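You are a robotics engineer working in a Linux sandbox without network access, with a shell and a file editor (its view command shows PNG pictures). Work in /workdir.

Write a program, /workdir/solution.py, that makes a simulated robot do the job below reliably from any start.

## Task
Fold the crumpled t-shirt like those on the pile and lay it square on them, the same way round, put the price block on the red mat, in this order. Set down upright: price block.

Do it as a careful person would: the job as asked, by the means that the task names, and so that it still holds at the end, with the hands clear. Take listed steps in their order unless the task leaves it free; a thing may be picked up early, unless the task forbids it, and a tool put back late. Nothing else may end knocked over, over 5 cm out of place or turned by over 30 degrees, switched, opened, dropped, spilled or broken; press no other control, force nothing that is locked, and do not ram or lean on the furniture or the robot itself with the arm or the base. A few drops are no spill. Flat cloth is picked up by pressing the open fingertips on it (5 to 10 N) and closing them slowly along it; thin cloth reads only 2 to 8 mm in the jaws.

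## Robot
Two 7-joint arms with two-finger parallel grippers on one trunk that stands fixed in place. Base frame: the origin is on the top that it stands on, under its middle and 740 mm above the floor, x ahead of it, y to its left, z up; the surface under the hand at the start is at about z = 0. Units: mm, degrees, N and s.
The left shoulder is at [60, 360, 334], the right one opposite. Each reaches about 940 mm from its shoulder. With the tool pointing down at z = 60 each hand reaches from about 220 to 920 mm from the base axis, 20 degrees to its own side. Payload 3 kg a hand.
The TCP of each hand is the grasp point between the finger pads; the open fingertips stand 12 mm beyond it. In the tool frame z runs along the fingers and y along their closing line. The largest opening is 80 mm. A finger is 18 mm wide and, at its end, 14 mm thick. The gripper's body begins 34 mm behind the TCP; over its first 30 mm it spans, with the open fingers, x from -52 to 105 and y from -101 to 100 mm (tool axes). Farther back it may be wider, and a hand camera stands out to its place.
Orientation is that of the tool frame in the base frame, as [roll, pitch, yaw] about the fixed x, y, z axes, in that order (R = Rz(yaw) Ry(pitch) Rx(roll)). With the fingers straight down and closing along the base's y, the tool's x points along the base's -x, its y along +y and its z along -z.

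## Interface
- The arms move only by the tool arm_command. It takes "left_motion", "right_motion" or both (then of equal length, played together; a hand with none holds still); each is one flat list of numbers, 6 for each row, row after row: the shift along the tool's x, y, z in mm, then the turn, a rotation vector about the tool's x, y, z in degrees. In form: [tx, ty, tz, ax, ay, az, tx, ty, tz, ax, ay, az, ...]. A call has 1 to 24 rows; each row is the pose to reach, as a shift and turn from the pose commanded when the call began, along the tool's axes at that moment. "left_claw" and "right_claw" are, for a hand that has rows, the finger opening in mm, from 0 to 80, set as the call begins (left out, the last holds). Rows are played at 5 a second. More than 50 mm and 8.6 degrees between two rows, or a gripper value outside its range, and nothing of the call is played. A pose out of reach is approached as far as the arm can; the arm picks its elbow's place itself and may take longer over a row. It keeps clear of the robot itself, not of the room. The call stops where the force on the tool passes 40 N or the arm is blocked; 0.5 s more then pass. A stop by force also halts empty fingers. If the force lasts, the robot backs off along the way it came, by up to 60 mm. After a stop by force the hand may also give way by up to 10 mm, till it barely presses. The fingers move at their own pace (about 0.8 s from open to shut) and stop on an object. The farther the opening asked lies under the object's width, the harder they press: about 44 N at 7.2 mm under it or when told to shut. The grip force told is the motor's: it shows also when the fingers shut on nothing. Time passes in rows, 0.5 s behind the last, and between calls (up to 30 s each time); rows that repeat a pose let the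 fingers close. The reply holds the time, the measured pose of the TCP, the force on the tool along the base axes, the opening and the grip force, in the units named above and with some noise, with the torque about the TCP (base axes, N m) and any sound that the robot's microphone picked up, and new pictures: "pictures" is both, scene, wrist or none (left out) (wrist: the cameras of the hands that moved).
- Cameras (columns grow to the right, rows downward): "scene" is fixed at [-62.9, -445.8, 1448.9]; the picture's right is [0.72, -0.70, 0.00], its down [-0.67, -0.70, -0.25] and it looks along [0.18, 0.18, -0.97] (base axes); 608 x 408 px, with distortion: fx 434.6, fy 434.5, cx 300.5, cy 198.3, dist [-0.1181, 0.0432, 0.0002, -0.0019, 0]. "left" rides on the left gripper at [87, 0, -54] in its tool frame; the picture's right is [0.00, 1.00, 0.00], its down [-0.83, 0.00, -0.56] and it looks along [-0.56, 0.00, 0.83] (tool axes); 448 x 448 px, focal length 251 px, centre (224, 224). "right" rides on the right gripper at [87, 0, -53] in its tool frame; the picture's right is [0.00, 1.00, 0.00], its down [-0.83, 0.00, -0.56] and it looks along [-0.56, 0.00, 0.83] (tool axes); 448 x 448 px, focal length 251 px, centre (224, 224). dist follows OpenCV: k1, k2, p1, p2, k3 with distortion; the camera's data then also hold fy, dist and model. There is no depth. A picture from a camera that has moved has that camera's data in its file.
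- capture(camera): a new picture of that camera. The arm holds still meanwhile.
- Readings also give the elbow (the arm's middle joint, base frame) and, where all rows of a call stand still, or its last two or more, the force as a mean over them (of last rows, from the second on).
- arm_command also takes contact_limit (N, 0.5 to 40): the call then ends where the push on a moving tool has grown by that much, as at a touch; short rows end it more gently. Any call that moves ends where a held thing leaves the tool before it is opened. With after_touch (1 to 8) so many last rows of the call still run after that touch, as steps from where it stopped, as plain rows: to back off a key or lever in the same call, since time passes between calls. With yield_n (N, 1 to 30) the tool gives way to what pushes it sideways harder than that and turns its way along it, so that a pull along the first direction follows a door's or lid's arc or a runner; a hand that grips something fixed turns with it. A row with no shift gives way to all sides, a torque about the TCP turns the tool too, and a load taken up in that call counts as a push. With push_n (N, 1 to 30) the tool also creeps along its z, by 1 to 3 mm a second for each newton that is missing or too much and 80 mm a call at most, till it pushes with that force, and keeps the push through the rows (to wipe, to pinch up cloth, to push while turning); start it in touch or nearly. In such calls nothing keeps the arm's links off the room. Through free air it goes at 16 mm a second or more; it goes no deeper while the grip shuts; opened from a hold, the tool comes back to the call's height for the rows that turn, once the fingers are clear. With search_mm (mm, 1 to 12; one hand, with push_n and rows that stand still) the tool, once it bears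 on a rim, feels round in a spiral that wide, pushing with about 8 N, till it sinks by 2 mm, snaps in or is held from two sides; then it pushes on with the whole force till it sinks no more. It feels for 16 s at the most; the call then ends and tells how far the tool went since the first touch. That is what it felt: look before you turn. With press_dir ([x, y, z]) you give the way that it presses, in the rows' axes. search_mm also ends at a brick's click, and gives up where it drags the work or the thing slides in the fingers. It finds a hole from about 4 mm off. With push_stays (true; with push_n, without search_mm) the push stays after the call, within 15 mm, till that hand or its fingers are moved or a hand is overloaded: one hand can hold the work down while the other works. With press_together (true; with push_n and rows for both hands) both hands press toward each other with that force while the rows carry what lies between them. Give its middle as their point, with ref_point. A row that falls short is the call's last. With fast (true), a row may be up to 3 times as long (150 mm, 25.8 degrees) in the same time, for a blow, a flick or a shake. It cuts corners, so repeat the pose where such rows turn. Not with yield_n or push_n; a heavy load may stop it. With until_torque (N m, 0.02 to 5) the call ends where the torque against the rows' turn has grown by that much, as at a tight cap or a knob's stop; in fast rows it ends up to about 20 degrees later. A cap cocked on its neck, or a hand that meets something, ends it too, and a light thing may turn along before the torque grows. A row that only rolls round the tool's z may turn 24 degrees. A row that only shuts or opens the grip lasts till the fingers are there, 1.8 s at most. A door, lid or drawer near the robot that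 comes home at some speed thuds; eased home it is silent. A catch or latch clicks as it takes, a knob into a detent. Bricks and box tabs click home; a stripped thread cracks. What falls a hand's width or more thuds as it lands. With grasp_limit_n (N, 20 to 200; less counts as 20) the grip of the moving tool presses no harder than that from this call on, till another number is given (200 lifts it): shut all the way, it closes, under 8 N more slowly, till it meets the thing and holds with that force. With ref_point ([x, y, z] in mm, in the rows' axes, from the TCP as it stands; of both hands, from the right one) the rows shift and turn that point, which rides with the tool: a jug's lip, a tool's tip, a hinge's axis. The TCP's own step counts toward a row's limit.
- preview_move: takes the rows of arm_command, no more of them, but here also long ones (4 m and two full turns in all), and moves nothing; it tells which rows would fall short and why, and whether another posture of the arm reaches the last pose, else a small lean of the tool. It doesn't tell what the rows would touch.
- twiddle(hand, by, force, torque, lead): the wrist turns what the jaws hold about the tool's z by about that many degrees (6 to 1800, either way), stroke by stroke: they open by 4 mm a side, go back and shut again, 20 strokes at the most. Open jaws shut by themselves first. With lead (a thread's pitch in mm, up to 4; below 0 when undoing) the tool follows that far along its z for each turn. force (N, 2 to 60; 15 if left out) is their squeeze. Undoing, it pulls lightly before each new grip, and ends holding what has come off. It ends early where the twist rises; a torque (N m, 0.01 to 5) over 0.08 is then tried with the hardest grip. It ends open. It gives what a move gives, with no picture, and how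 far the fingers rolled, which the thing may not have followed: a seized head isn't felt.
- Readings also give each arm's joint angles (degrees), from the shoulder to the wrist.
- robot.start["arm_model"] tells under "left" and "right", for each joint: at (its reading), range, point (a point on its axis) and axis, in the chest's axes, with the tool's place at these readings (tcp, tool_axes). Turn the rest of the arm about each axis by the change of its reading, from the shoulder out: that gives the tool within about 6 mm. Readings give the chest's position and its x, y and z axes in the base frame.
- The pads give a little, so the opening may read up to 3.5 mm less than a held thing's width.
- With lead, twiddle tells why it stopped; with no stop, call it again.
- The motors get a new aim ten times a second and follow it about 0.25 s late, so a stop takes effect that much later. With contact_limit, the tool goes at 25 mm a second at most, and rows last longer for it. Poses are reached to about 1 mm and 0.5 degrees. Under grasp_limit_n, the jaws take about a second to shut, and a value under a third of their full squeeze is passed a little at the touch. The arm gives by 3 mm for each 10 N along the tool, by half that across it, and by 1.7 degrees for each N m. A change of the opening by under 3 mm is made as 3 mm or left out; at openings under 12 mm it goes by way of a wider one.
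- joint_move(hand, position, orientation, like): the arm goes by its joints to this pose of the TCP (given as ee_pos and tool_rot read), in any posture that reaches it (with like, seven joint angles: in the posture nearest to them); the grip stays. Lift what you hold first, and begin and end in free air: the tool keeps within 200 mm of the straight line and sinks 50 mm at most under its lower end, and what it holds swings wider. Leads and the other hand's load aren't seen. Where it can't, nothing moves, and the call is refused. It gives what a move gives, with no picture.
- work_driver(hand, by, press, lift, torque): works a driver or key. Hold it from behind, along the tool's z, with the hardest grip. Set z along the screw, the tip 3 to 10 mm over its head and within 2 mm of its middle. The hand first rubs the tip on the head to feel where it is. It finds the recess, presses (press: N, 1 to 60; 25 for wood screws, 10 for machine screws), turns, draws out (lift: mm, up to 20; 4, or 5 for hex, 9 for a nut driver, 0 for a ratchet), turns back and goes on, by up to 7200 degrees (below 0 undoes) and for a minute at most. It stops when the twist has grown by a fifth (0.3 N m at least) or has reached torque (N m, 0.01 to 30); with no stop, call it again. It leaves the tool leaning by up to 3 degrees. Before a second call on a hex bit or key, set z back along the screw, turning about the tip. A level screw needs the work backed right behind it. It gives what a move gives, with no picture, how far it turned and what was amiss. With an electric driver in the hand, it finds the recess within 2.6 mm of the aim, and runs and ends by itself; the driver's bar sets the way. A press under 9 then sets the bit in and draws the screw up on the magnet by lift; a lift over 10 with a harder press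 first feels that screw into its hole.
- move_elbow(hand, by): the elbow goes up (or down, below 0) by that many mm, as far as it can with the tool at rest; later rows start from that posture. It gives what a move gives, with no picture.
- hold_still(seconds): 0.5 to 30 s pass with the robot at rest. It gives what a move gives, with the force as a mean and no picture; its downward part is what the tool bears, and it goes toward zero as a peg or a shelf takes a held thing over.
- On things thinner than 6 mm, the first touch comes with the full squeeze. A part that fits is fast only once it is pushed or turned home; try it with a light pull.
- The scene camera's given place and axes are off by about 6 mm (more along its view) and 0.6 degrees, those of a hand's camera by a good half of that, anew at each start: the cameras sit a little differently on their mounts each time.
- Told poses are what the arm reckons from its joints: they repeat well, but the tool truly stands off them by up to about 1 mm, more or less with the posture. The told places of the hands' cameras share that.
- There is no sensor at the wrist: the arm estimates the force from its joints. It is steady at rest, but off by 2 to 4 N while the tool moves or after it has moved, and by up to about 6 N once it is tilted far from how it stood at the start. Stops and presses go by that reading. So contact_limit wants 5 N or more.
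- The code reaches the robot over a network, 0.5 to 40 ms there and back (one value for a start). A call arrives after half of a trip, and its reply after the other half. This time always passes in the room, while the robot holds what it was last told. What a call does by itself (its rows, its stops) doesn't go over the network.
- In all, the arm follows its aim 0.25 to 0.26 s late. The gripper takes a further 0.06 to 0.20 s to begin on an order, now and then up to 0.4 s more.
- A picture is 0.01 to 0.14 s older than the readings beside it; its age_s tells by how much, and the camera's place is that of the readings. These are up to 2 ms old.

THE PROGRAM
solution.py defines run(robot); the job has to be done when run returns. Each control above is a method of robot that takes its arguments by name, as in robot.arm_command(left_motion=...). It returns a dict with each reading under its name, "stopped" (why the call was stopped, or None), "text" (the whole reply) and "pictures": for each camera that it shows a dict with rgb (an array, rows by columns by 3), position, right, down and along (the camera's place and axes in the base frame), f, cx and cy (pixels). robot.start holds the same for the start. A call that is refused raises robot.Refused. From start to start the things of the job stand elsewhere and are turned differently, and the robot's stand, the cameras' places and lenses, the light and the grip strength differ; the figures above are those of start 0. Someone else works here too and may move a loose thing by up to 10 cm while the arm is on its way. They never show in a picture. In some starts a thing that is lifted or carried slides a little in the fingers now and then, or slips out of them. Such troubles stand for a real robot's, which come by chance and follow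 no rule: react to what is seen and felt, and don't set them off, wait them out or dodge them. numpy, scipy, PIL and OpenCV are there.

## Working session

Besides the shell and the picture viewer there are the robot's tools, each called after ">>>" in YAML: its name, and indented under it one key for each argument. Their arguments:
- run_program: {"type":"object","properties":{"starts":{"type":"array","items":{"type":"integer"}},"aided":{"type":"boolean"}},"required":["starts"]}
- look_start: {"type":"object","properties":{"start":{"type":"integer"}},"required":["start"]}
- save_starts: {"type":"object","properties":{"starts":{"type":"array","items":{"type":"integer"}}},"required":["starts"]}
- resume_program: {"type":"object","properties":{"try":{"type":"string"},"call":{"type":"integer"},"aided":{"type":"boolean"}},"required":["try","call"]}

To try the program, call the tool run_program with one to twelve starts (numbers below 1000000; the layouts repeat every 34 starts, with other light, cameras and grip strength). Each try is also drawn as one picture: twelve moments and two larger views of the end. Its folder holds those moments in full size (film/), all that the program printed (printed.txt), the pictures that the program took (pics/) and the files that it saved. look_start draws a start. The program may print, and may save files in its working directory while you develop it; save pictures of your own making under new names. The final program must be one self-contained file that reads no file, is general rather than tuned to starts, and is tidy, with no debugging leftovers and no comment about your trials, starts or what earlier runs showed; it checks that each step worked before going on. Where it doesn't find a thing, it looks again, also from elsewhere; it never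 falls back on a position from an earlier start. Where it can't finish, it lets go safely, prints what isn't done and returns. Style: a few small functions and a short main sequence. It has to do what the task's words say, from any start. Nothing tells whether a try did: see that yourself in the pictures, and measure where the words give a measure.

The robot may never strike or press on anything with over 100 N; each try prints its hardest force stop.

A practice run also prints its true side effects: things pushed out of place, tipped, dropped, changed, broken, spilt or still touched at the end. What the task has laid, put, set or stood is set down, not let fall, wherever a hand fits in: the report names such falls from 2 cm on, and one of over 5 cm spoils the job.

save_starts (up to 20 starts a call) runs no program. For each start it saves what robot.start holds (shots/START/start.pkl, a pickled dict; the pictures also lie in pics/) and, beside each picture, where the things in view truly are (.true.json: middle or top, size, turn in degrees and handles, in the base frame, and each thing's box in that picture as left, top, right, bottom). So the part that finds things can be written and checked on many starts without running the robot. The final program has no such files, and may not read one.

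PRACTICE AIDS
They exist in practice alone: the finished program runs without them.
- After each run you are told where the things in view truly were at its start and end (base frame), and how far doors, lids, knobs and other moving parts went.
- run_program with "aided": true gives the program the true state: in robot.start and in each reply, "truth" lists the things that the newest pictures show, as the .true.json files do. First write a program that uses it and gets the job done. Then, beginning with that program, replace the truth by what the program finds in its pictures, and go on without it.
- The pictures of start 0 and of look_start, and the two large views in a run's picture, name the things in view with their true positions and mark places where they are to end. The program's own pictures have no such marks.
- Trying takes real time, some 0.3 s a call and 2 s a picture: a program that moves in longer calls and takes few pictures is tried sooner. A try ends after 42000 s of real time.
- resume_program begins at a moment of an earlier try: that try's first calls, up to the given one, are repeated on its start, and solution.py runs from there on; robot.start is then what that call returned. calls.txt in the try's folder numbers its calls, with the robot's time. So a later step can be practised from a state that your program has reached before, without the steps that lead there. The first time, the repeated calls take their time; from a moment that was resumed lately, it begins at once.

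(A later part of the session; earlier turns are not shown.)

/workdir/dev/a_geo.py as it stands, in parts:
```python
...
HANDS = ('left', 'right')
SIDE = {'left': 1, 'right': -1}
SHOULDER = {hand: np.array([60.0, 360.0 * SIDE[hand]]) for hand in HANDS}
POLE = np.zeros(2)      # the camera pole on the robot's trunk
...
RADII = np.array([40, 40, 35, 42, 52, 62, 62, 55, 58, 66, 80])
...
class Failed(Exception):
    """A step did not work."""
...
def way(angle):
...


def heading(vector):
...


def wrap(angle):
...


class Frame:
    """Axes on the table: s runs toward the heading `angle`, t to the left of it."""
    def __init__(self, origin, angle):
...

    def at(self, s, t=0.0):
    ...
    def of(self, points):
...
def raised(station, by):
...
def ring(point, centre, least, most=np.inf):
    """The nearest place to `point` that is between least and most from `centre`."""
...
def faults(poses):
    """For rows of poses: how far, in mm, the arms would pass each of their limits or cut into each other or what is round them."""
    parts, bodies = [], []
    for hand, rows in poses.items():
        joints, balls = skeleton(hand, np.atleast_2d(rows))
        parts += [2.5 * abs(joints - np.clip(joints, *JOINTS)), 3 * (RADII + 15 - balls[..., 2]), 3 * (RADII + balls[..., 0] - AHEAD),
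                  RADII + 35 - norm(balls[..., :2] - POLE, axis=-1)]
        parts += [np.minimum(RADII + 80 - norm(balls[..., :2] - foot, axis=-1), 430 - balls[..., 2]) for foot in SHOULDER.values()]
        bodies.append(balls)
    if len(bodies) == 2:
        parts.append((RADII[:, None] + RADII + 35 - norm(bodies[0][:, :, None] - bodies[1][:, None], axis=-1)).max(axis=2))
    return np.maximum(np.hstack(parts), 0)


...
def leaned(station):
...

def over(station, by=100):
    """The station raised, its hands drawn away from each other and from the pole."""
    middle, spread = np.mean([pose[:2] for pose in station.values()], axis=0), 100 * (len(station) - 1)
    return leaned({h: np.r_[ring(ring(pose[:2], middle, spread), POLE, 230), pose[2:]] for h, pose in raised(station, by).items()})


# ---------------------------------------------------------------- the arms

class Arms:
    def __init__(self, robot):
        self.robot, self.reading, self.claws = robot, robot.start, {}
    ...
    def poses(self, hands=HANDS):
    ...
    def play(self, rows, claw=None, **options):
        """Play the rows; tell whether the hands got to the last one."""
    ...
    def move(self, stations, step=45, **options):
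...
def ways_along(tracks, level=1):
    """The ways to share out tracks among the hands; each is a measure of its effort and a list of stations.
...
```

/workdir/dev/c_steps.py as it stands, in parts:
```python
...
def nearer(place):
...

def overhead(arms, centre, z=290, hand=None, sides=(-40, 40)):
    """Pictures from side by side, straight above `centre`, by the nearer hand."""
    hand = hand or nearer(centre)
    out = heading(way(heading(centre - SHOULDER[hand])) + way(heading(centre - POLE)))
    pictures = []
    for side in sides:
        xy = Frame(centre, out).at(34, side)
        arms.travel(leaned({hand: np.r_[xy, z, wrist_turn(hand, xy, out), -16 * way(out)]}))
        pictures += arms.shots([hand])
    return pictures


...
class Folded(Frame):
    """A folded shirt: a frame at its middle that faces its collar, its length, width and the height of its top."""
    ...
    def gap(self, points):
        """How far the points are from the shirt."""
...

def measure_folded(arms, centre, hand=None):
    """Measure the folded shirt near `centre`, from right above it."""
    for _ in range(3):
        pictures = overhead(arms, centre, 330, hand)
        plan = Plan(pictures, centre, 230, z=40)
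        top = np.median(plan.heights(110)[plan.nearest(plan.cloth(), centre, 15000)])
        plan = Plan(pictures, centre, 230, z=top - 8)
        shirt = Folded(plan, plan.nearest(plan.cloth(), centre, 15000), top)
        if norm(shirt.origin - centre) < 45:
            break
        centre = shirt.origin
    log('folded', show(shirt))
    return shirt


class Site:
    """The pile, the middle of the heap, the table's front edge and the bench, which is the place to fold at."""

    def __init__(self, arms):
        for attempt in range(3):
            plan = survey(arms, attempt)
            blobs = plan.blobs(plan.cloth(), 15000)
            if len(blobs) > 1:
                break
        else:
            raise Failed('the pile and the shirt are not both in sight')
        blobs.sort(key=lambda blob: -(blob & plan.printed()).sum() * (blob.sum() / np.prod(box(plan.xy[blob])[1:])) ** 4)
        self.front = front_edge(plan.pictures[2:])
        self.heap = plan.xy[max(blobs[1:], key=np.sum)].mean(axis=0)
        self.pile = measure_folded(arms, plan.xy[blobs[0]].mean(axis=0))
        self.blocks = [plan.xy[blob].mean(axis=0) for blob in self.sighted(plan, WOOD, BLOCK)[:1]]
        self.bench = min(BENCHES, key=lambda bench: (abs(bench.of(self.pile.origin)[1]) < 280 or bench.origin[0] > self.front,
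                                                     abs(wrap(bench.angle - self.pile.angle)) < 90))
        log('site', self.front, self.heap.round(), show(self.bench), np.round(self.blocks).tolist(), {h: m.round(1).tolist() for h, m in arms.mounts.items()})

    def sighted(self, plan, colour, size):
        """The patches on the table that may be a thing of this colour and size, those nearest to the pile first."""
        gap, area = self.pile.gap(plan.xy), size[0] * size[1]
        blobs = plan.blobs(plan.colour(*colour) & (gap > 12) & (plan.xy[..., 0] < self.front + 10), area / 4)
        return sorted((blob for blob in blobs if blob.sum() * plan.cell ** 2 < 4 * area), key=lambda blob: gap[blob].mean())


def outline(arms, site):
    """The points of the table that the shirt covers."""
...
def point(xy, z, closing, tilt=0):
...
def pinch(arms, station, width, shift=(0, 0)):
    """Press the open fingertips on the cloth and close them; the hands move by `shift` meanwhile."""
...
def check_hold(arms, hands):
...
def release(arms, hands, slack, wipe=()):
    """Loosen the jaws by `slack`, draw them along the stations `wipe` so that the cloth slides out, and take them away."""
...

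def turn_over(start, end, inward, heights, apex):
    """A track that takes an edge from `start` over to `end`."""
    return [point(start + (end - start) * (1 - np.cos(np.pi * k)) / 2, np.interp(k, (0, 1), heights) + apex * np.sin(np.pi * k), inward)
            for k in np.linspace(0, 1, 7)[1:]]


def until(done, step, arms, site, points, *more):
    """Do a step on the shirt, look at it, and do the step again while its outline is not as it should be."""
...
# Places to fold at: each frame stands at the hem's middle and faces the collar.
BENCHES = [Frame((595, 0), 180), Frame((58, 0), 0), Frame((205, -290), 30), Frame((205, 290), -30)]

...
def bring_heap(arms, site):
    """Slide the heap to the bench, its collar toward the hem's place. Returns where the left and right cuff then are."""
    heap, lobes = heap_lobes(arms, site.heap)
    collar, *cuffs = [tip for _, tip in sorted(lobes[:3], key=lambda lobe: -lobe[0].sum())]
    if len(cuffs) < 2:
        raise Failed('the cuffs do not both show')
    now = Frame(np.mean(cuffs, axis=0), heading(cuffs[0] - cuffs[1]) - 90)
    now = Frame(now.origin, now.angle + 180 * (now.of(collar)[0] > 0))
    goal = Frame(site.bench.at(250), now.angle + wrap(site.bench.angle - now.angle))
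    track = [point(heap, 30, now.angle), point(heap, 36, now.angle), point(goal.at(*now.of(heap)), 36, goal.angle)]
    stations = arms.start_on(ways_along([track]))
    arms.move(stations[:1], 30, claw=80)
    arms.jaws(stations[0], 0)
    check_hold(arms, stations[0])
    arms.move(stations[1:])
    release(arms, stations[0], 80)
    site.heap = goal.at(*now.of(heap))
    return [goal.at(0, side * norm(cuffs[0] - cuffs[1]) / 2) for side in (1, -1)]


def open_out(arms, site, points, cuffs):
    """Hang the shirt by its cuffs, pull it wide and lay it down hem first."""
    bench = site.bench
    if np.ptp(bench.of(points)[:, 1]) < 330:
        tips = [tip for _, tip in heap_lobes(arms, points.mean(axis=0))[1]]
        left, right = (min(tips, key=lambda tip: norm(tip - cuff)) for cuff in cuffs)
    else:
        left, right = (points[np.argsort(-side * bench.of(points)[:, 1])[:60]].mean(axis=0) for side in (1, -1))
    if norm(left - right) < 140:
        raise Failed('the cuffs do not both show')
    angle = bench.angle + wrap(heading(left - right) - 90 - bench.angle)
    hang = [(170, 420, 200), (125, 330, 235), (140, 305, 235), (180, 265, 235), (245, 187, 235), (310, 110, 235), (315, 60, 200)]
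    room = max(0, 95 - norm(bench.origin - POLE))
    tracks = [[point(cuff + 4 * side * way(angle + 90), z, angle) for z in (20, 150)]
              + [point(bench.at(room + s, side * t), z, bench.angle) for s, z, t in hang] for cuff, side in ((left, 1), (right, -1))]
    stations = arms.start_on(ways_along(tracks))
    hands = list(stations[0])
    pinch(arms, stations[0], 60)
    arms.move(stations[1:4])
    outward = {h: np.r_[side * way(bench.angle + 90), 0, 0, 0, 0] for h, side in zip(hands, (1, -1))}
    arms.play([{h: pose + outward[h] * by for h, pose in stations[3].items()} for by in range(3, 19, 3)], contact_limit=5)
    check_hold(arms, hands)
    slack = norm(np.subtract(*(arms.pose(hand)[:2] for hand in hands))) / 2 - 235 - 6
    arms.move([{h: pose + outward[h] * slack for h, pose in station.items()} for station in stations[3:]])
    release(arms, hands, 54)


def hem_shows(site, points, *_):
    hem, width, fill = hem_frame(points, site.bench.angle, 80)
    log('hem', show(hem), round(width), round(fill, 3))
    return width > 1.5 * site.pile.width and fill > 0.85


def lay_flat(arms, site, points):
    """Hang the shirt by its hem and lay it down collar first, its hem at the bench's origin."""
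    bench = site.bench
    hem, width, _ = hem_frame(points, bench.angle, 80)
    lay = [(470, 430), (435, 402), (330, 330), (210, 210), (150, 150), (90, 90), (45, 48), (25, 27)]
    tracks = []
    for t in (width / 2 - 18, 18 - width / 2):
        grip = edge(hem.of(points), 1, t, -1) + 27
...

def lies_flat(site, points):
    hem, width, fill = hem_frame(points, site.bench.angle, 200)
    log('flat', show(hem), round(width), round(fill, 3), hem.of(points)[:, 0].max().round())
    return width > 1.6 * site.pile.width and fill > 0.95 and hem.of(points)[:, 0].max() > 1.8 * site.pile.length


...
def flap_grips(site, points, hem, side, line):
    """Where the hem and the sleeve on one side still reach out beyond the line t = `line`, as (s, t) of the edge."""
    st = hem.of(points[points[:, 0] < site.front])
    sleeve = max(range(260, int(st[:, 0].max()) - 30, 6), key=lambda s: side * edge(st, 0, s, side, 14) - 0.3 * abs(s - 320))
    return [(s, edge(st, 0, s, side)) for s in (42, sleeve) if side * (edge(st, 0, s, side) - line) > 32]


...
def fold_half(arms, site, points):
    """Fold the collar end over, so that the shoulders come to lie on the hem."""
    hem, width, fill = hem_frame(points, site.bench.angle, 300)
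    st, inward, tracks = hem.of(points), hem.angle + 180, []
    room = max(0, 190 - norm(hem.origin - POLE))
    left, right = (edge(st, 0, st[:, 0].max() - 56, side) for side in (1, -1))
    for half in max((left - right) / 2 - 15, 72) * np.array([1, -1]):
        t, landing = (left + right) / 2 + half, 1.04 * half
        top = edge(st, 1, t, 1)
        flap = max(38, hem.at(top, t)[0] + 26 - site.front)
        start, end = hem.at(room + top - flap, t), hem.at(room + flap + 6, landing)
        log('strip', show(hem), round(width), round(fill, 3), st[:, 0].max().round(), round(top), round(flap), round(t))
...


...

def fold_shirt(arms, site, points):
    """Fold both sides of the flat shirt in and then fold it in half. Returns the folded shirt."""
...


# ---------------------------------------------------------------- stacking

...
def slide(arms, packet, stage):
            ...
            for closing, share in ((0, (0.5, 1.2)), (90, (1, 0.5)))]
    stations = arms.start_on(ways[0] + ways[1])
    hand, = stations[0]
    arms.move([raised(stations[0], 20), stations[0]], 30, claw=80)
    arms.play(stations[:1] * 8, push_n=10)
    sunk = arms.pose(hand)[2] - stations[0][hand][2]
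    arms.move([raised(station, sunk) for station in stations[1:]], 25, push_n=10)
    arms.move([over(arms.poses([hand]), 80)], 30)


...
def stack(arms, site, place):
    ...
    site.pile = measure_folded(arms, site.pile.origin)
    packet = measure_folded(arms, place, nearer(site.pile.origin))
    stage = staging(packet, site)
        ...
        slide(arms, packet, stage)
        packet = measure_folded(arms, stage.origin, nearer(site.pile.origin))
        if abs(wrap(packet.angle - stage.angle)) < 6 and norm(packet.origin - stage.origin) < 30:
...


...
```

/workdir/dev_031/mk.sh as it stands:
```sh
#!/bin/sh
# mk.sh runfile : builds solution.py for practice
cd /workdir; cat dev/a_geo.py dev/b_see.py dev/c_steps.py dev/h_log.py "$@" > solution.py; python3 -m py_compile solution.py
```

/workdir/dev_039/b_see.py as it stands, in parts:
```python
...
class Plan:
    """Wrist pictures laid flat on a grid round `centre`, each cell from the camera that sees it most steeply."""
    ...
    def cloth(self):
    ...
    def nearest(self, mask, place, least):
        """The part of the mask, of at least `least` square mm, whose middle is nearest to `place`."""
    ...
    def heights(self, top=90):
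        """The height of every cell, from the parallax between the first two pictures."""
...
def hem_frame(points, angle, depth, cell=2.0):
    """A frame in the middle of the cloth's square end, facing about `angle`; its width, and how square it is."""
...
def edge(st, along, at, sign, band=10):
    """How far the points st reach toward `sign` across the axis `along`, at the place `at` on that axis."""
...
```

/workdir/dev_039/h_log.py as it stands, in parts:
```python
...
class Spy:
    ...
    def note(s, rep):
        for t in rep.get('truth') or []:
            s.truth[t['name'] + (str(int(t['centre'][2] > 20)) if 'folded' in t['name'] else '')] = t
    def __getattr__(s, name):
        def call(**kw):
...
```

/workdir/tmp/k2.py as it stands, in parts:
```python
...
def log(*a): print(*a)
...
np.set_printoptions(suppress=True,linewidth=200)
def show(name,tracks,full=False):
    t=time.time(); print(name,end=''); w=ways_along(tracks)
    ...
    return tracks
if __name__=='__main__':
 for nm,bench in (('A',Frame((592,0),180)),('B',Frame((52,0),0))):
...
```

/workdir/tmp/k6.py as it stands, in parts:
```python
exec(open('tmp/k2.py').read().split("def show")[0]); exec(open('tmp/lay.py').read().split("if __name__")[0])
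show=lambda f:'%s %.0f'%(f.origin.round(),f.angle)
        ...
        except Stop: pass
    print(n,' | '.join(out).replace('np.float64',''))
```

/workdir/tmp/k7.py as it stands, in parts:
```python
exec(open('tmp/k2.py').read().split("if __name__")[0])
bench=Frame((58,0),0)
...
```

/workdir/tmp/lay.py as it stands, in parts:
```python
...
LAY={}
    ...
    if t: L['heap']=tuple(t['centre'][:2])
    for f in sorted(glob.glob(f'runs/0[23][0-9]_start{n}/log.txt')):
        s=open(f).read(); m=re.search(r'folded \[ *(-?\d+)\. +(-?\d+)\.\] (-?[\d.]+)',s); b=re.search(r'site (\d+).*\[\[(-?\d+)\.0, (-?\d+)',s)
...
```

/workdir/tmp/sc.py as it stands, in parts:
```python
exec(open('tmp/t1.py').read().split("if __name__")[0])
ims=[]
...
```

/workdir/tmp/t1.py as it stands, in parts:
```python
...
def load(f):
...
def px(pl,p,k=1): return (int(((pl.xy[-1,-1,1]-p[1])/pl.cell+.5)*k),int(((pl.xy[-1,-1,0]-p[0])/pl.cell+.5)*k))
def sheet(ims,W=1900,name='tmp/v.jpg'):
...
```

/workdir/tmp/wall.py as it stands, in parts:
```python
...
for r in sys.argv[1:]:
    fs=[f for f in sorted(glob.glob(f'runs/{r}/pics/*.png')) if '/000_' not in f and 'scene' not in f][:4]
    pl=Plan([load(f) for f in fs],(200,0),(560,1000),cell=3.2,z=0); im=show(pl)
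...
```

View /workdir/tmp/v.jpg

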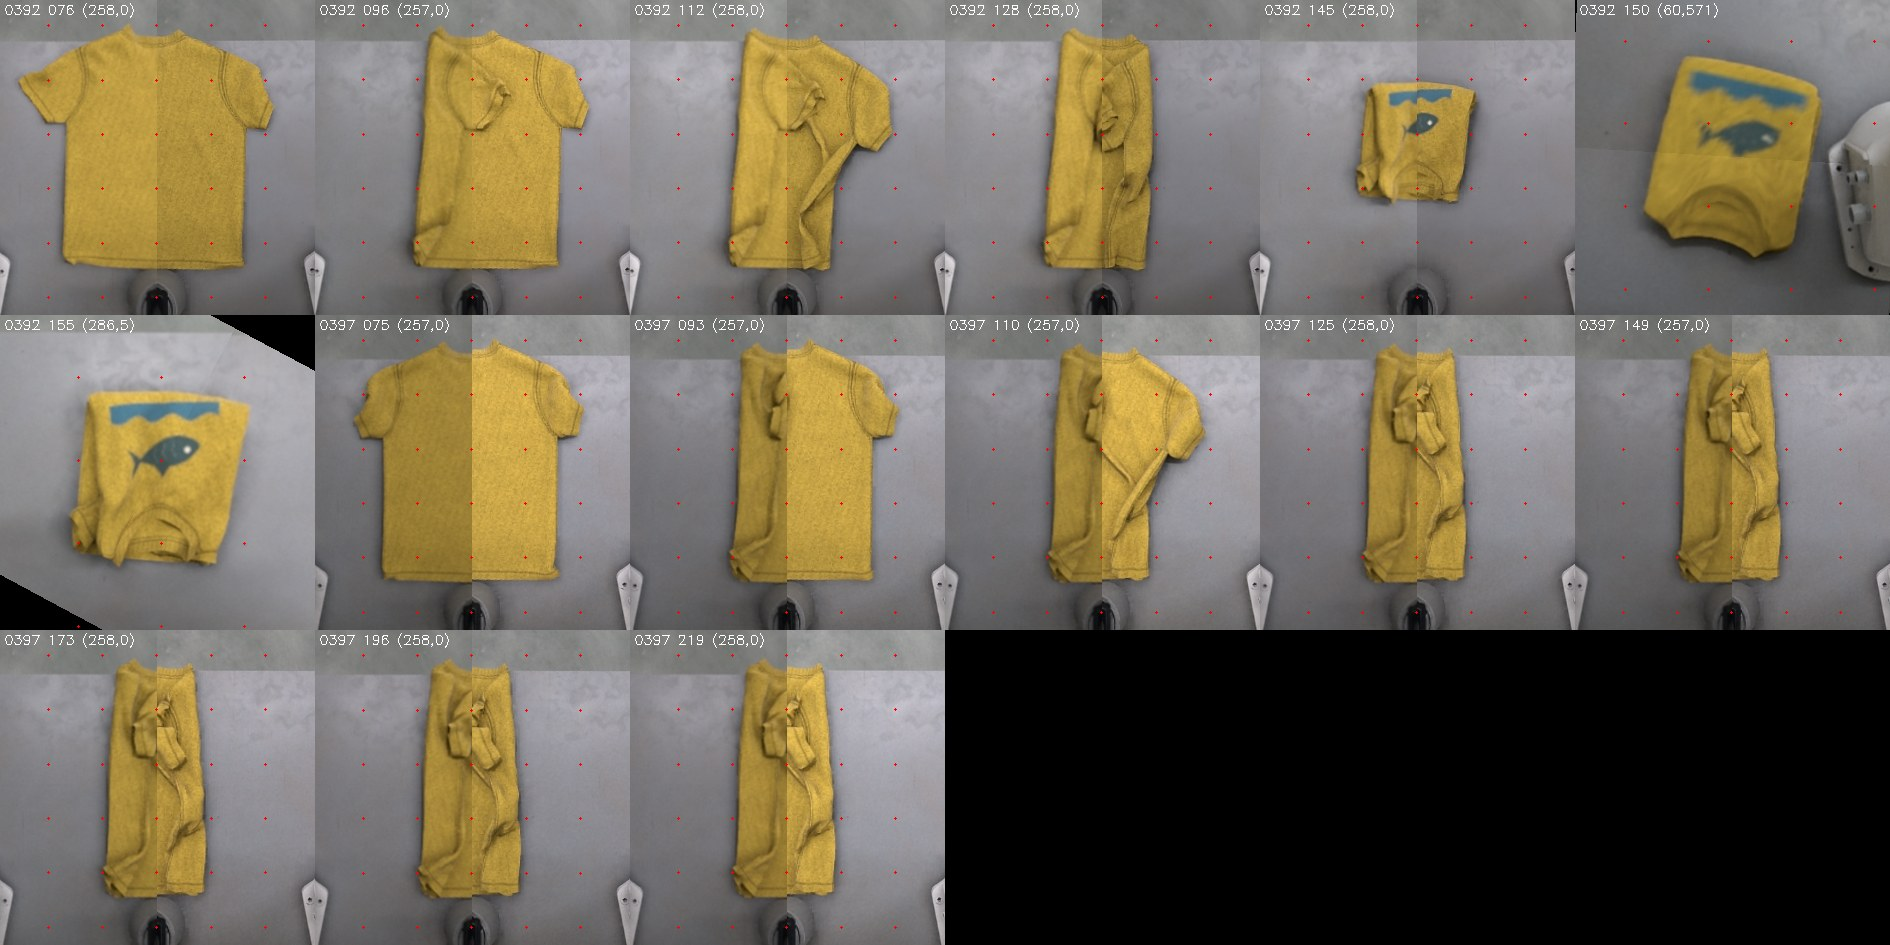

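```bash
cd /workdir; python3 - <<'E'
p='dev/a_geo.py'; s=open(p).read()
s=s.replace('''        parts += [np.minimum(RADII + 80 - norm(balls[..., :2] - foot, axis=-1), 430 - balls[..., 2]) for foot in SHOULDER.values()]
''','''        parts += [np.minimum(RADII + (80 if owner == hand else 94) - norm(balls[..., :2] - foot, axis=-1), 430 - balls[..., 2])
                  for owner, foot in SHOULDER.items()]
''')
a=s.index('def over('); b=s.index('# ---------------------------------------------------------------- the arms')
s=s[:a]+'''def over(station, by=100):
    """The station raised, its hands drawn away from each other, from the pole and from the other arm's foot."""
    station = raised(station, by)
    middle, spread = np.mean([pose[:2] for pose in station.values()], axis=0), 100 * (len(station) - 1)
    for _, (hand, pose) in product(range(3), station.items()):
        pose[:2] = ring(ring(ring(pose[:2], middle, spread), SHOULDER[hand] * [1, -1], 260), POLE, 215)
    return leaned(station)


'''+s[b:]
open(p,'w').write(s)

p='dev/c_steps.py'; s=open(p).read()
s=s.replace('''def measure_folded(arms, centre, hand=None):
    """Measure the folded shirt near `centre`, from right above it."""
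    for _ in range(3):
        pictures = overhead(arms, centre, 330, hand)
        plan = Plan(pictures, centre, 230, z=40)
        top = np.median(plan.heights(110)[plan.nearest(plan.cloth(), centre, 15000)])
        plan = Plan(pictures, centre, 230, z=top - 8)
        shirt = Folded(plan, plan.nearest(plan.cloth(), centre, 15000), top)
''','''def measure_folded(arms, centre, beside=None):
    """Measure the folded shirt near `centre`, from right above it. `beside` is a pile that is no part of it."""
    def found(plan):
        return plan.nearest(plan.cloth() & (beside.gap(plan.xy) > 10 if beside else True), centre, 15000)

    for _ in range(3):
        pictures = overhead(arms, centre, 330)
        plan = Plan(pictures, centre, 230, z=40)
        top = np.median(plan.heights(110)[found(plan)])
        plan = Plan(pictures, centre, 230, z=top - 8)
        shirt = Folded(plan, found(plan), top)
''')
s=s.replace("def overhead(arms, centre, z=290, hand=None, sides=(-40, 40)):","def overhead(arms, centre, z=290, sides=(-40, 40)):").replace("    hand = hand or nearer(centre)\n","    hand = nearer(centre)\n")
s=s.replace("measure_folded(arms, place, nearer(site.pile.origin))","measure_folded(arms, place, site.pile)").replace("measure_folded(arms, stage.origin, nearer(site.pile.origin))","measure_folded(arms, stage.origin, site.pile)")
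s=s.replace("Frame((205, -290), 30), Frame((205, 290), -30)]","Frame((185, -335), 33), Frame((185, 335), -33)]")
s=s.replace('''        log('site', ''','''        self.floor = Frame((min(330, self.front - 70), self.bench.at(80)[1]), 180 * round(self.bench.angle / 180))
        log('site', ''')
s=s.replace('''"""The pile, the middle of the heap, the table's front edge and the bench, which is the place to fold at."""''','''"""The pile, the middle of the heap, the table's front edge, the floor to open the shirt out on and the bench to fold it at."""''')
s=s.replace("goal = Frame(site.bench.at(250), now.angle + wrap(site.bench.angle - now.angle))","goal = Frame(site.floor.origin, now.angle + wrap(site.floor.angle - now.angle))")
s=s.replace('''"""Slide the heap to the bench, its collar toward the hem's place. Returns where the left and right cuff then are."""''','''"""Slide the heap to the floor, its collar to the back of that frame. Returns where the left and right cuff then are."""''')
a=s.index('def open_out('); b=s.index('def lies_flat(')
s=s[:a]+'''def open_out(arms, site, points, cuffs):
    """Hang the shirt by its cuffs, pull it wide and lay it down hem first, toward the robot."""
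    floor = site.floor
    if np.ptp(floor.of(points)[:, 1]) < 330:
        tips = [tip for _, tip in heap_lobes(arms, points.mean(axis=0))[1]]
        left, right = (min(tips, key=lambda tip: norm(tip - cuff)) for cuff in cuffs)
    else:
        left, right = (points[np.argsort(-side * floor.of(points)[:, 1])[:60]].mean(axis=0) for side in (1, -1))
    if norm(left - right) < 140:
        raise Failed('the cuffs do not both show')
    angle, start = floor.angle + wrap(heading(left - right) - 90 - floor.angle), min(470, site.front - 10)
    hang = [(45, 420, 200), (0, 330, 235), (15, 305, 235), (55, 265, 235), (120, 187, 235), (185, 110, 225), (190, 60, 190)]
    tracks = [[point(cuff + 4 * side * way(angle + 90), z, angle) for z in (20, 150)]
              + [point([start - back, floor.at(0, side * t)[1]], z, floor.angle) for back, z, t in hang]
              for cuff, side in ((left, 1), (right, -1))]
    stations = arms.start_on(ways_along(tracks))

    def wider(station, by):
        return {hand: pose + [0, by * SIDE[hand], 0, 0, 0, 0] for hand, pose in station.items()}

    pinch(arms, stations[0], 60)
    arms.move(stations[1:4])
    arms.play([wider(stations[3], by) for by in range(3, 19, 3)], contact_limit=5)
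    check_hold(arms, HANDS)
    gained = arms.pose('left')[1] - stations[3]['left'][1]
    arms.move([wider(station, gained - 6) for station in stations[3:]])
    release(arms, HANDS, 54)


def hem_of(site, points):
    """The frame, width and squareness of the hem, whether it lies toward the table's front or at the bench."""
    return max((hem_frame(points, angle, 80) for angle in (180, site.bench.angle)), key=lambda found: found[2])


def hem_shows(site, points, *_):
    hem, width, fill = hem_of(site, points)
    log('hem', show(hem), round(width), round(fill, 3))
    return width > 1.5 * site.pile.width and fill > 0.85


def lay_flat(arms, site, points):
    """Hang the shirt by its hem and lay it down collar first, its hem at the bench's origin."""
    bench, (hem, width, _) = site.bench, hem_of(site, points)
    alike = np.sign(way(bench.angle - hem.angle)[0])
    lay = [(470, 430), (435, 402), (330, 330), (210, 210), (150, 150), (90, 90), (45, 48), (25, 27)]
    tracks, closing = [], hem.angle + wrap(2 * (bench.angle - hem.angle)) / 2
    for t in (width / 2 - 18, 18 - width / 2):
        grip = edge(hem.of(points), 1, t, -1) + 27
        tracks.append([point(hem.at(s, t), z, hem.angle) for s, z in ((grip - 20, 20), (grip, 120), (grip, 250), (grip, 460))]
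                      + [point(bench.at(s, alike * t), z, closing) for s, z in lay])
    stations = arms.start_on(ways_along(tracks))
    pinch(arms, stations[0], 40, 20 * way(hem.angle))
    arms.move(stations[1:5])
    arms.move(stations[4:])
    check_hold(arms, HANDS)
    release(arms, HANDS, 30)


'''+s[b:]
s=s.replace('''    room = max(0, 190 - norm(hem.origin - POLE))
    left, right''','''    room = next(s for s in range(0, 400, 5) if all(
        norm(hem.at(s, t) - place) > 205 for t in (75, -75) for place in (POLE, *SHOULDER.values())))
    left, right''')
s=s.replace('''    sleeve = max(range(260, int(st[:, 0].max()) - 30, 6), key=lambda s: side * edge(st, 0, s, side, 14) - 0.3 * abs(s - 320))
''','''    sleeve = max(range(260, int(st[:, 0].max()) - 30, 6), key=lambda s: side * edge(st, 0, s, side, 14) - 0.3 * abs(s - 320))
''')
a=s.index('def fold_shirt('); b=s.index('# ---------------------------------------------------------------- stacking')
s=s[:a]+'''def make_room(arms, site, hem, side):
    """Slide the shirt toward its folded side till the other sleeve is on the table, as far as the pile allows."""
    gain = -side * way(hem.angle + 90)[0]
    lacking = hem.at(320, -180 * side)[0] + 15 - site.front
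    if gain < 0.2 or lacking < 10:
        return False
    free = site.pile.gap(np.array([hem.at(s, side * site.pile.width / 2) for s in range(0, 440, 10)])).min() - 15
    frames = [Frame(hem.at(0, side * t), hem.angle) for t in np.linspace(0, min(lacking / gain, free), 3)]
    log('room', round(lacking / gain), round(free))
    press_along(arms, ways_along([[point(f.at(s, 45 * side), 20, f.angle) for f in frames] for s in (90, 340)], 3))
    return True


def fold_shirt(arms, site, points):
    """Fold both sides of the flat shirt in, the one toward the pile first, and then fold it in half. Returns its middle."""
    hem, width, _ = hem_frame(points, site.bench.angle, 200)
    side, half = np.sign(hem.of(site.pile.origin)[1]), site.pile.width / 2 - 7
    points = until(side_is_in, fold_side, arms, site, points, hem, side, side * half)
    if make_room(arms, site, hem, side):
        points = outline(arms, site)
    hem, width, _ = hem_frame(points, site.bench.angle, 200)
    points = until(side_is_in, fold_side, arms, site, points, hem, -side, side * (width / 2 - 7 - 2 * half))
    return until(is_halved, fold_half, arms, site, points).mean(axis=0)


'''+s[b:]
s=s.replace('''    stations = arms.start_on(ways[0] + ways[1])
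    hand, = stations[0]
    arms.move([raised(stations[0], 20), stations[0]], 30, claw=80)
    arms.play(stations[:1] * 8, push_n=10)
    sunk = arms.pose(hand)[2] - stations[0][hand][2]
    arms.move([raised(station, sunk) for station in stations[1:]], 25, push_n=10)
    arms.move([over(arms.poses([hand]), 80)], 30)
''','''    press_along(arms, ways[0] + ways[1])
''')
s=s.replace('''def turn_over(''','''def press_along(arms, ways):
    """Press the open fingertips on the cloth and slide it along the table."""
    stations = arms.start_on(ways)
    arms.move([raised(stations[0], 20), stations[0]], 30, claw=80)
    arms.play(stations[:1] * 8, push_n=10)
    low = arms.poses(stations[0])
    arms.move([{h: np.r_[pose[:2], low[h][2], pose[3:]] for h, pose in station.items()} for station in stations[1:]], 25, push_n=10)
    arms.move([raised(arms.poses(low), 30), over(arms.poses(low), 80)], 30)


def turn_over(''')
open(p,'w').write(s)
E
cat > tmp/k9.py <<'E'
exec(open('tmp/k2.py').read().split("if __name__")[0]); exec(open('tmp/lay.py').read().split("if __name__")[0])
show=lambda f:'%s %.0f'%(f.origin.round(),f.angle)
from matplotlib.path import Path
E
python3 -c "import matplotlib" 2>&1 | tail -1
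cat > tmp/k9.py <<'E'
# the whole chain's planning on drawn outlines
exec(open('tmp/k2.py').read().split("def show")[0]); exec(open('tmp/lay.py').read().split("if __name__")[0])
import sys
show=lambda f:'%s %.0f'%(f.origin.round(),f.angle)
class Stop(Exception): pass
class FA:
    def start_on(s,ways):
        if ways:
            w=min(ways,key=lambda x:x[0])[1]; out.append(str([[h[0],*p[[0,1,4,5]].round().astype(int).tolist()] for st in (w[0],w[-1]) for h,p in st.items()]).replace("'",'').replace(', ',','))
        raise Stop()
class S: pass
def pts(f,poly,front):
    m=np.zeros((300,300),np.uint8); cv2.fillPoly(m,[np.int32([(t/2+150,s/2+20) for s,t in poly])],1); i,j=np.nonzero(m)
    P=f.origin+np.c_[(i-20)*2,(j-150)*2]@f.axes; return P[P[:,0]<front+12]
def sidep(open_): return [(0,161),(265,161),(270,205),(365,190),(425,65),(437,50)] if open_ else [(0,92),(412,92),(425,65),(437,50)]
poly=lambda l,r: sidep(l)+[(s,-t) for s,t in sidep(r)[::-1]]
for n in map(int,sys.argv[1:]):
    L=LAY[n]; site=S(); P=site.pile=Folded.__new__(Folded); p=L.get('pile') or {10:(255,130,170),23:(215,140,160),25:(190,140,-170)}[n]
    Frame.__init__(P,p[:2],p[2]); P.length,P.width,P.top=225,186,33; site.blocks=[np.array(L['block'][:2])]; F=site.front=L['front']
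    b=site.bench=BENCHES['ABC'.index(L['kind'])]; site.floor=Frame((min(330,F-70),b.at(80)[1]),180*round(b.angle/180)); side=int(np.sign(b.of(P.origin)[1]))
    def go(name,f,*a):
        global out,log
        out=[]; log=lambda *a: out.append(' '.join(map(str,a if a[0]!='  ways' else ['e/w',*a[1][0][1:]])))
        try: f(FA(),*a)
        except Stop: pass
        print(n,name,' | '.join(out).replace('np.float64','')[:230])
    heap_lobes=lambda a,p:(0,[(0,site.floor.at(0,t)) for t in (108,-108)])
    go('open',open_out,site,np.array([site.floor.origin]),[site.floor.at(0,t) for t in (108,-108)])
    go('lay',lay_flat,site,pts(Frame((min(440,F-40),site.floor.origin[1]),180),[(0,160),(150,160),(150,240),(230,240),(230,-240),(150,-240),(150,-160),(0,-160)],F))
    go('side1',fold_side,site,pts(b,poly(1,1),F),b,side,side*86)
    go('room',make_room,site,b,side)
    h=Frame(b.at(0,side*(80 if L['kind']=='C' else 0)),b.angle)
    go('side2',fold_side,site,pts(h,poly(side<0,side>0),F),h,-side,-side*86)
    go('half',fold_half,site,pts(h,poly(0,0),F))
E
python3 tmp/k9.py 6 24 9 12 27 20
```

```text
ModuleNotFoundError: No module named 'matplotlib'
6 open e/w 57 17 | [[r,330,-112,0,-1],[l,330,112,0,1],[r,280,-190,-5,-20],[l,280,190,-5,20]]
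6 lay e/w 38 6 | [[r,434,-144,0,-3],[l,434,144,0,3],[r,570,-144,2,-1],[l,570,144,2,1]]
6 side1   grip 42 137 86 |   grip 320 173 86 | e/w 28 1 | [[r,553,-155,-1,0],[l,275,-191,2,0],[r,553,-47,-1,0],[l,275,-11,1,0]]
6 room 
6 side2   grip 42 -139 -86 |   grip 320 -173 -86 | e/w 28 1 | [[l,553,157,-1,0],[r,275,191,2,0],[l,553,45,-1,0],[r,275,11,1,0]]
6 half strip [595.   0.] 180 188 0.989 436.0 417 38 78 | strip [595.   0.] 180 188 0.989 436.0 419 38 -78 | e/w 62 25 | [[r,191,-78,3,0],[l,189,78,3,0],[r,583,-81,22,1],[l,583,81,22,-1]]
24 open e/w 60 18 | [[l,330,112,0,1],[r,330,-112,0,-1],[l,269,190,-5,23],[r,269,-190,-5,-23]]
24 lay e/w 123 27 | [[l,205,224,0,39],[r,205,-224,0,-39],[l,83,224,-3,42],[r,83,-224,-3,-42]]
24 side1   grip 42 137 86 |   grip 320 173 86 | e/w 61 5 | [[r,100,155,-14,0],[l,378,191,-10,0],[r,100,47,-21,2],[l,378,11,-18,1]]
24 room 
24 side2   grip 42 -139 -86 |   grip 320 -173 -86 | e/w 60 8 | [[l,100,-157,-14,0],[r,378,-191,-10,0],[l,100,-45,-17,-7],[r,378,-11,-14,0]]
24 half strip [58.  0.] 0 188 0.989 422.0 417 38 78 | strip [58.  0.] 0 188 0.989 422.0 419 38 -78 | e/w 52 6 | [[l,462,78,-3,-2],[r,464,-78,-3,2],[l,205,81,-22,1],[r,205,-81,-22,0]]
9 open e/w 65 21 | [[l,330,-179,0,0],[r,330,-403,0,19],[l,280,-101,0,0],[r,280,-481,-7,26]]
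9 lay e/w 206 136
9 side1   grip 42 137 86 |   grip 320 173 86 | e/w 42 6 | [[l,136,-182,-1,-1],[r,349,-1,-5,-4],[l,195,-273,0,0],[r,447,-151,-1,0]]
9 room room 91 80 | e/w 66 10 | [[l,236,-248,4,-6],[r,446,-112,-5,8],[l,192,-181,5,-7],[r,402,-45,-6,9]]
9 side2   grip 42 -139 -86 |   grip 308 -175 -86 | e/w 50 2 | [[l,262,-377,-6,-4],[r,505,-262,-1,-1],[l,201,-283,1,1],[r,405,-108,-2,-1]]
9 half strip [ 141. -268.] 33 188 0.989 436.0 419 38 78 | strip [ 141. -268.] 33 188 0.989 436.0 411 38 -78 | e/w 71 16 | [[l,439,19,1,-6],[r,518,-117,-5,2],[l,179,-147,-16,-18],[r,267,-283,-31,-6]]
12 open e/w 65 21 | [[l,330,-179,0,0],[r,330,-403,0,19],[l,280,-101,0,0],[r,280,-481,-7,26]]
12 lay e/w 206 136
12 side1   grip 42 137 86 |   grip 320 173 86 | e/w 42 6 | [[l,136,-182,-1,-1],[r,349,-1,-5,-4],[l,195,-273,0,0],[r,447,-151,-1,0]]
12 room room 83 108 | e/w 66 10 | [[l,236,-248,4,-6],[r,446,-112,-5,8],[l,191,-178,5,-7],[r,400,-42,-6,9]]
12 side2   grip 42 -139 -86 |   grip 320 -173 -86 | e/w 47 2 | [[l,262,-377,-6,-4],[r,514,-254,0,0],[l,201,-283,0,0],[r,416,-103,0,0]]
12 half strip [ 141. -268.] 33 188 0.989 436.0 419 38 78 | strip [ 141. -268.] 33 188 0.989 436.0 416 38 -78 | e/w 71 16 | [[l,439,19,1,-7],[r,522,-114,-5,3],[l,179,-147,-15,-18],[r,267,-283,-31,-6]]
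27 open e/w 71 20 | [[l,330,112,0,2],[r,330,-112,0,-2],[l,219,190,-5,31],[r,219,-190,-5,-31]]
27 lay e/w 125 27 | [[l,155,224,0,42],[r,155,-224,0,-42],[l,83,224,-3,42],[r,83,-224,-3,-42]]
27 side1   grip 42 137 86 |   grip 320 173 86 | e/w 61 5 | [[r,100,155,-14,0],[l,378,191,-10,0],[r,100,47,-21,2],[l,378,11,-18,1]]
27 room 
27 side2   grip 42 -139 -86 |   grip 320 -173 -86 | e/w 60 8 | [[l,100,-157,-14,0],[r,378,-191,-10,0],[l,100,-45,-17,-7],[r,378,-11,-14,0]]
27 half strip [58.  0.] 0 188 0.989 372.0 373 38 78 | strip [58.  0.] 0 188 0.989 372.0 373 38 -78 | e/w 51 7 | [[l,418,78,-3,-1],[r,418,-78,-3,1],[l,205,81,-22,0],[r,205,-81,-22,0]]
20 open e/w 80 24 | [[l,303,112,0,3],[r,303,-112,0,-3],[l,173,190,-7,32],[r,173,-190,-7,-32]]
20 lay e/w 129 31 | [[l,109,224,0,42],[r,109,-224,0,-42],[l,83,224,-3,42],[r,83,-224,-3,-42]]
20 side1   grip 42 137 86 |   grip 278 179 86 | e/w 71 6 | [[r,100,155,-14,0],[l,336,197,-21,0],[r,100,47,-20,3],[l,336,5,-28,1]]
20 room 
20 side2   grip 42 -139 -86 |   grip 278 -181 -86 | e/w 71 7 | [[l,100,-157,-14,0],[r,336,-199,-21,0],[l,100,-45,-19,-4],[r,336,-3,-27,-1]]
20 half strip [58.  0.] 0 188 0.989 326.0 327 38 78 | strip [58.  0.] 0 188 0.989 326.0 327 38 -78 | e/w 50 7 | [[l,372,78,-3,-1],[r,372,-78,-3,1],[l,205,81,-22,1],[r,205,-81,-23,0]]
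```

```bash
cd /workdir; python3 - <<'E'
p='dev/c_steps.py'; s=open(p).read()
s=s.replace("    return max((hem_frame(points, angle, 80) for angle in (180, site.bench.angle)), key=lambda found: found[2])\n","""    ends = [hem_frame(points, angle, 80) for angle in (180, site.bench.angle)]
    return max(ends, key=lambda end: end[2] - abs(end[1] / site.pile.width - 1.72))
""")
open(p,'w').write(s)
E
python3 tmp/k9.py 24 9 20 | grep lay; sh dev/mk.sh dev/main.py
cat > tmp/fin.py <<'E'
# fin.py RUN : the packet before the pull and the stack after it, with the true pile drawn in
exec(open('tmp/t1.py').read().split("if __name__")[0]); exec(open('tmp/lay.py').read().split("if __name__")[0])
import re
ims=[]
for d in [d for r in sys.argv[1:] for d in sorted(glob.glob(f'runs/{r}*'))]:
    L=open(d+'/log.txt').read().split('\n'); fs=sorted(f for f in glob.glob(d+'/pics/*.png') if '/000_' not in f); k=0; pile=None; drawn=False; last=None; neck=None
    for l in L:
        if re.match(r'\d+ shot',l):
            k+=1
            if '[([' in l: neck=eval(l[l.index('[(['):])[0]
        m=re.match(r'folded \[ *(-?\d+)\. +(-?\d+)\.\] (-?[\d.]+) (\d+)x(\d+) top (\d+)',l)
        if l.startswith('truepile'): pile=Frame(eval(l[8:])[:2],eval(l[8:])[2])
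        if l.startswith('draw'):
            drawn=l; show_=[(last,20,None)] if last else []
        if m:
            v=list(map(float,m.groups())); last=(k,v)
            if pile is None:
                p=LAY[int(d.split('start')[1])%34].get('pile',v[:3]); pile=Frame(p[:2],p[2])
            if drawn:
                for (kk,v),z,pl_ in show_+[(last,52,pile)]:
                    P=[load(f) for f in fs[kk-2:kk]]; pl=Plan(P,np.array(v[:2]),165,cell=1.05,z=z); im=show(pl); txt='%s %dx%d'%(d[5:].replace('_start',' '),v[3],v[4])
                    if pl_:
                        for e,c in ((0,(0,0,255)),(25,(255,0,0))): cv2.polylines(im,[np.int32([px(pl,pile.at(a*(114+e),b*(94+e))) for a,b in ((1,1),(1,-1),(-1,-1),(-1,1))])],True,c,1)
                        txt=drawn[:9]+(' neck %s hem %s'%(pile.of(np.array(neck[1][:2])).round().astype(int),pile.of(np.mean(neck[0][:2],0)[:2]).round().astype(int)) if neck else '')
                    cv2.putText(im,txt,(4,14),0,.45,(255,255,255),1); ims.append(im)
                show_=[]
sheet(ims,1920)
E
python3 tmp/fin.py 039 042
```

```text
24 lay e/w 92 34 | [[r,423,-144,0,-1],[l,423,144,0,1],[r,83,-144,-7,-18],[l,83,144,-2,19]]
9 lay e/w 76 23 | [[r,434,-435,0,-8],[l,434,-147,0,0],[r,284,-442,-17,20],[l,128,-201,-3,-3]]
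20 lay e/w 93 34 | [[r,327,-144,0,-5],[l,327,144,0,5],[r,83,-144,-7,-18],[l,83,144,-2,19]]
```

View /workdir/tmp/v.jpg

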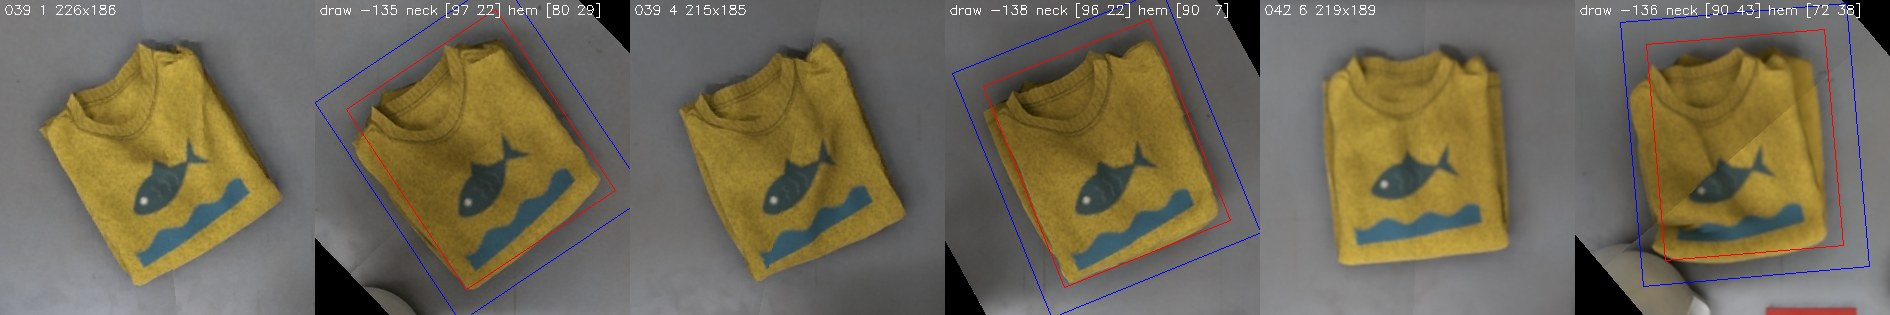

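```bash
cd /workdir; python3 - <<'E'
p='dev/h_log.py'; s=open(p).read()
s=s.replace('''            s.truth[t['name'] + (str(int(t['centre'][2] > 20)) if 'folded' in t['name'] else '')] = t
''','''            k = t['name'] + (str(int(t['centre'][2] > 20)) if 'folded' in t['name'] else '') if 'centre' in t else t['name']
            tag = {'folded yellow t-shirt1': 'truepile', 'price block': 'trueblock'}.get(k)
            if tag and (k not in s.truth or norm(np.subtract(t['centre'], s.truth[k]['centre'])) > 2): log(tag, (*t['centre'][:2], wrap(t['yaw'] + 90)))
            s.truth[k] = t
''')
open(p,'w').write(s)
E
sh dev/mk.sh dev/main.py
```

```text
(no output)
```

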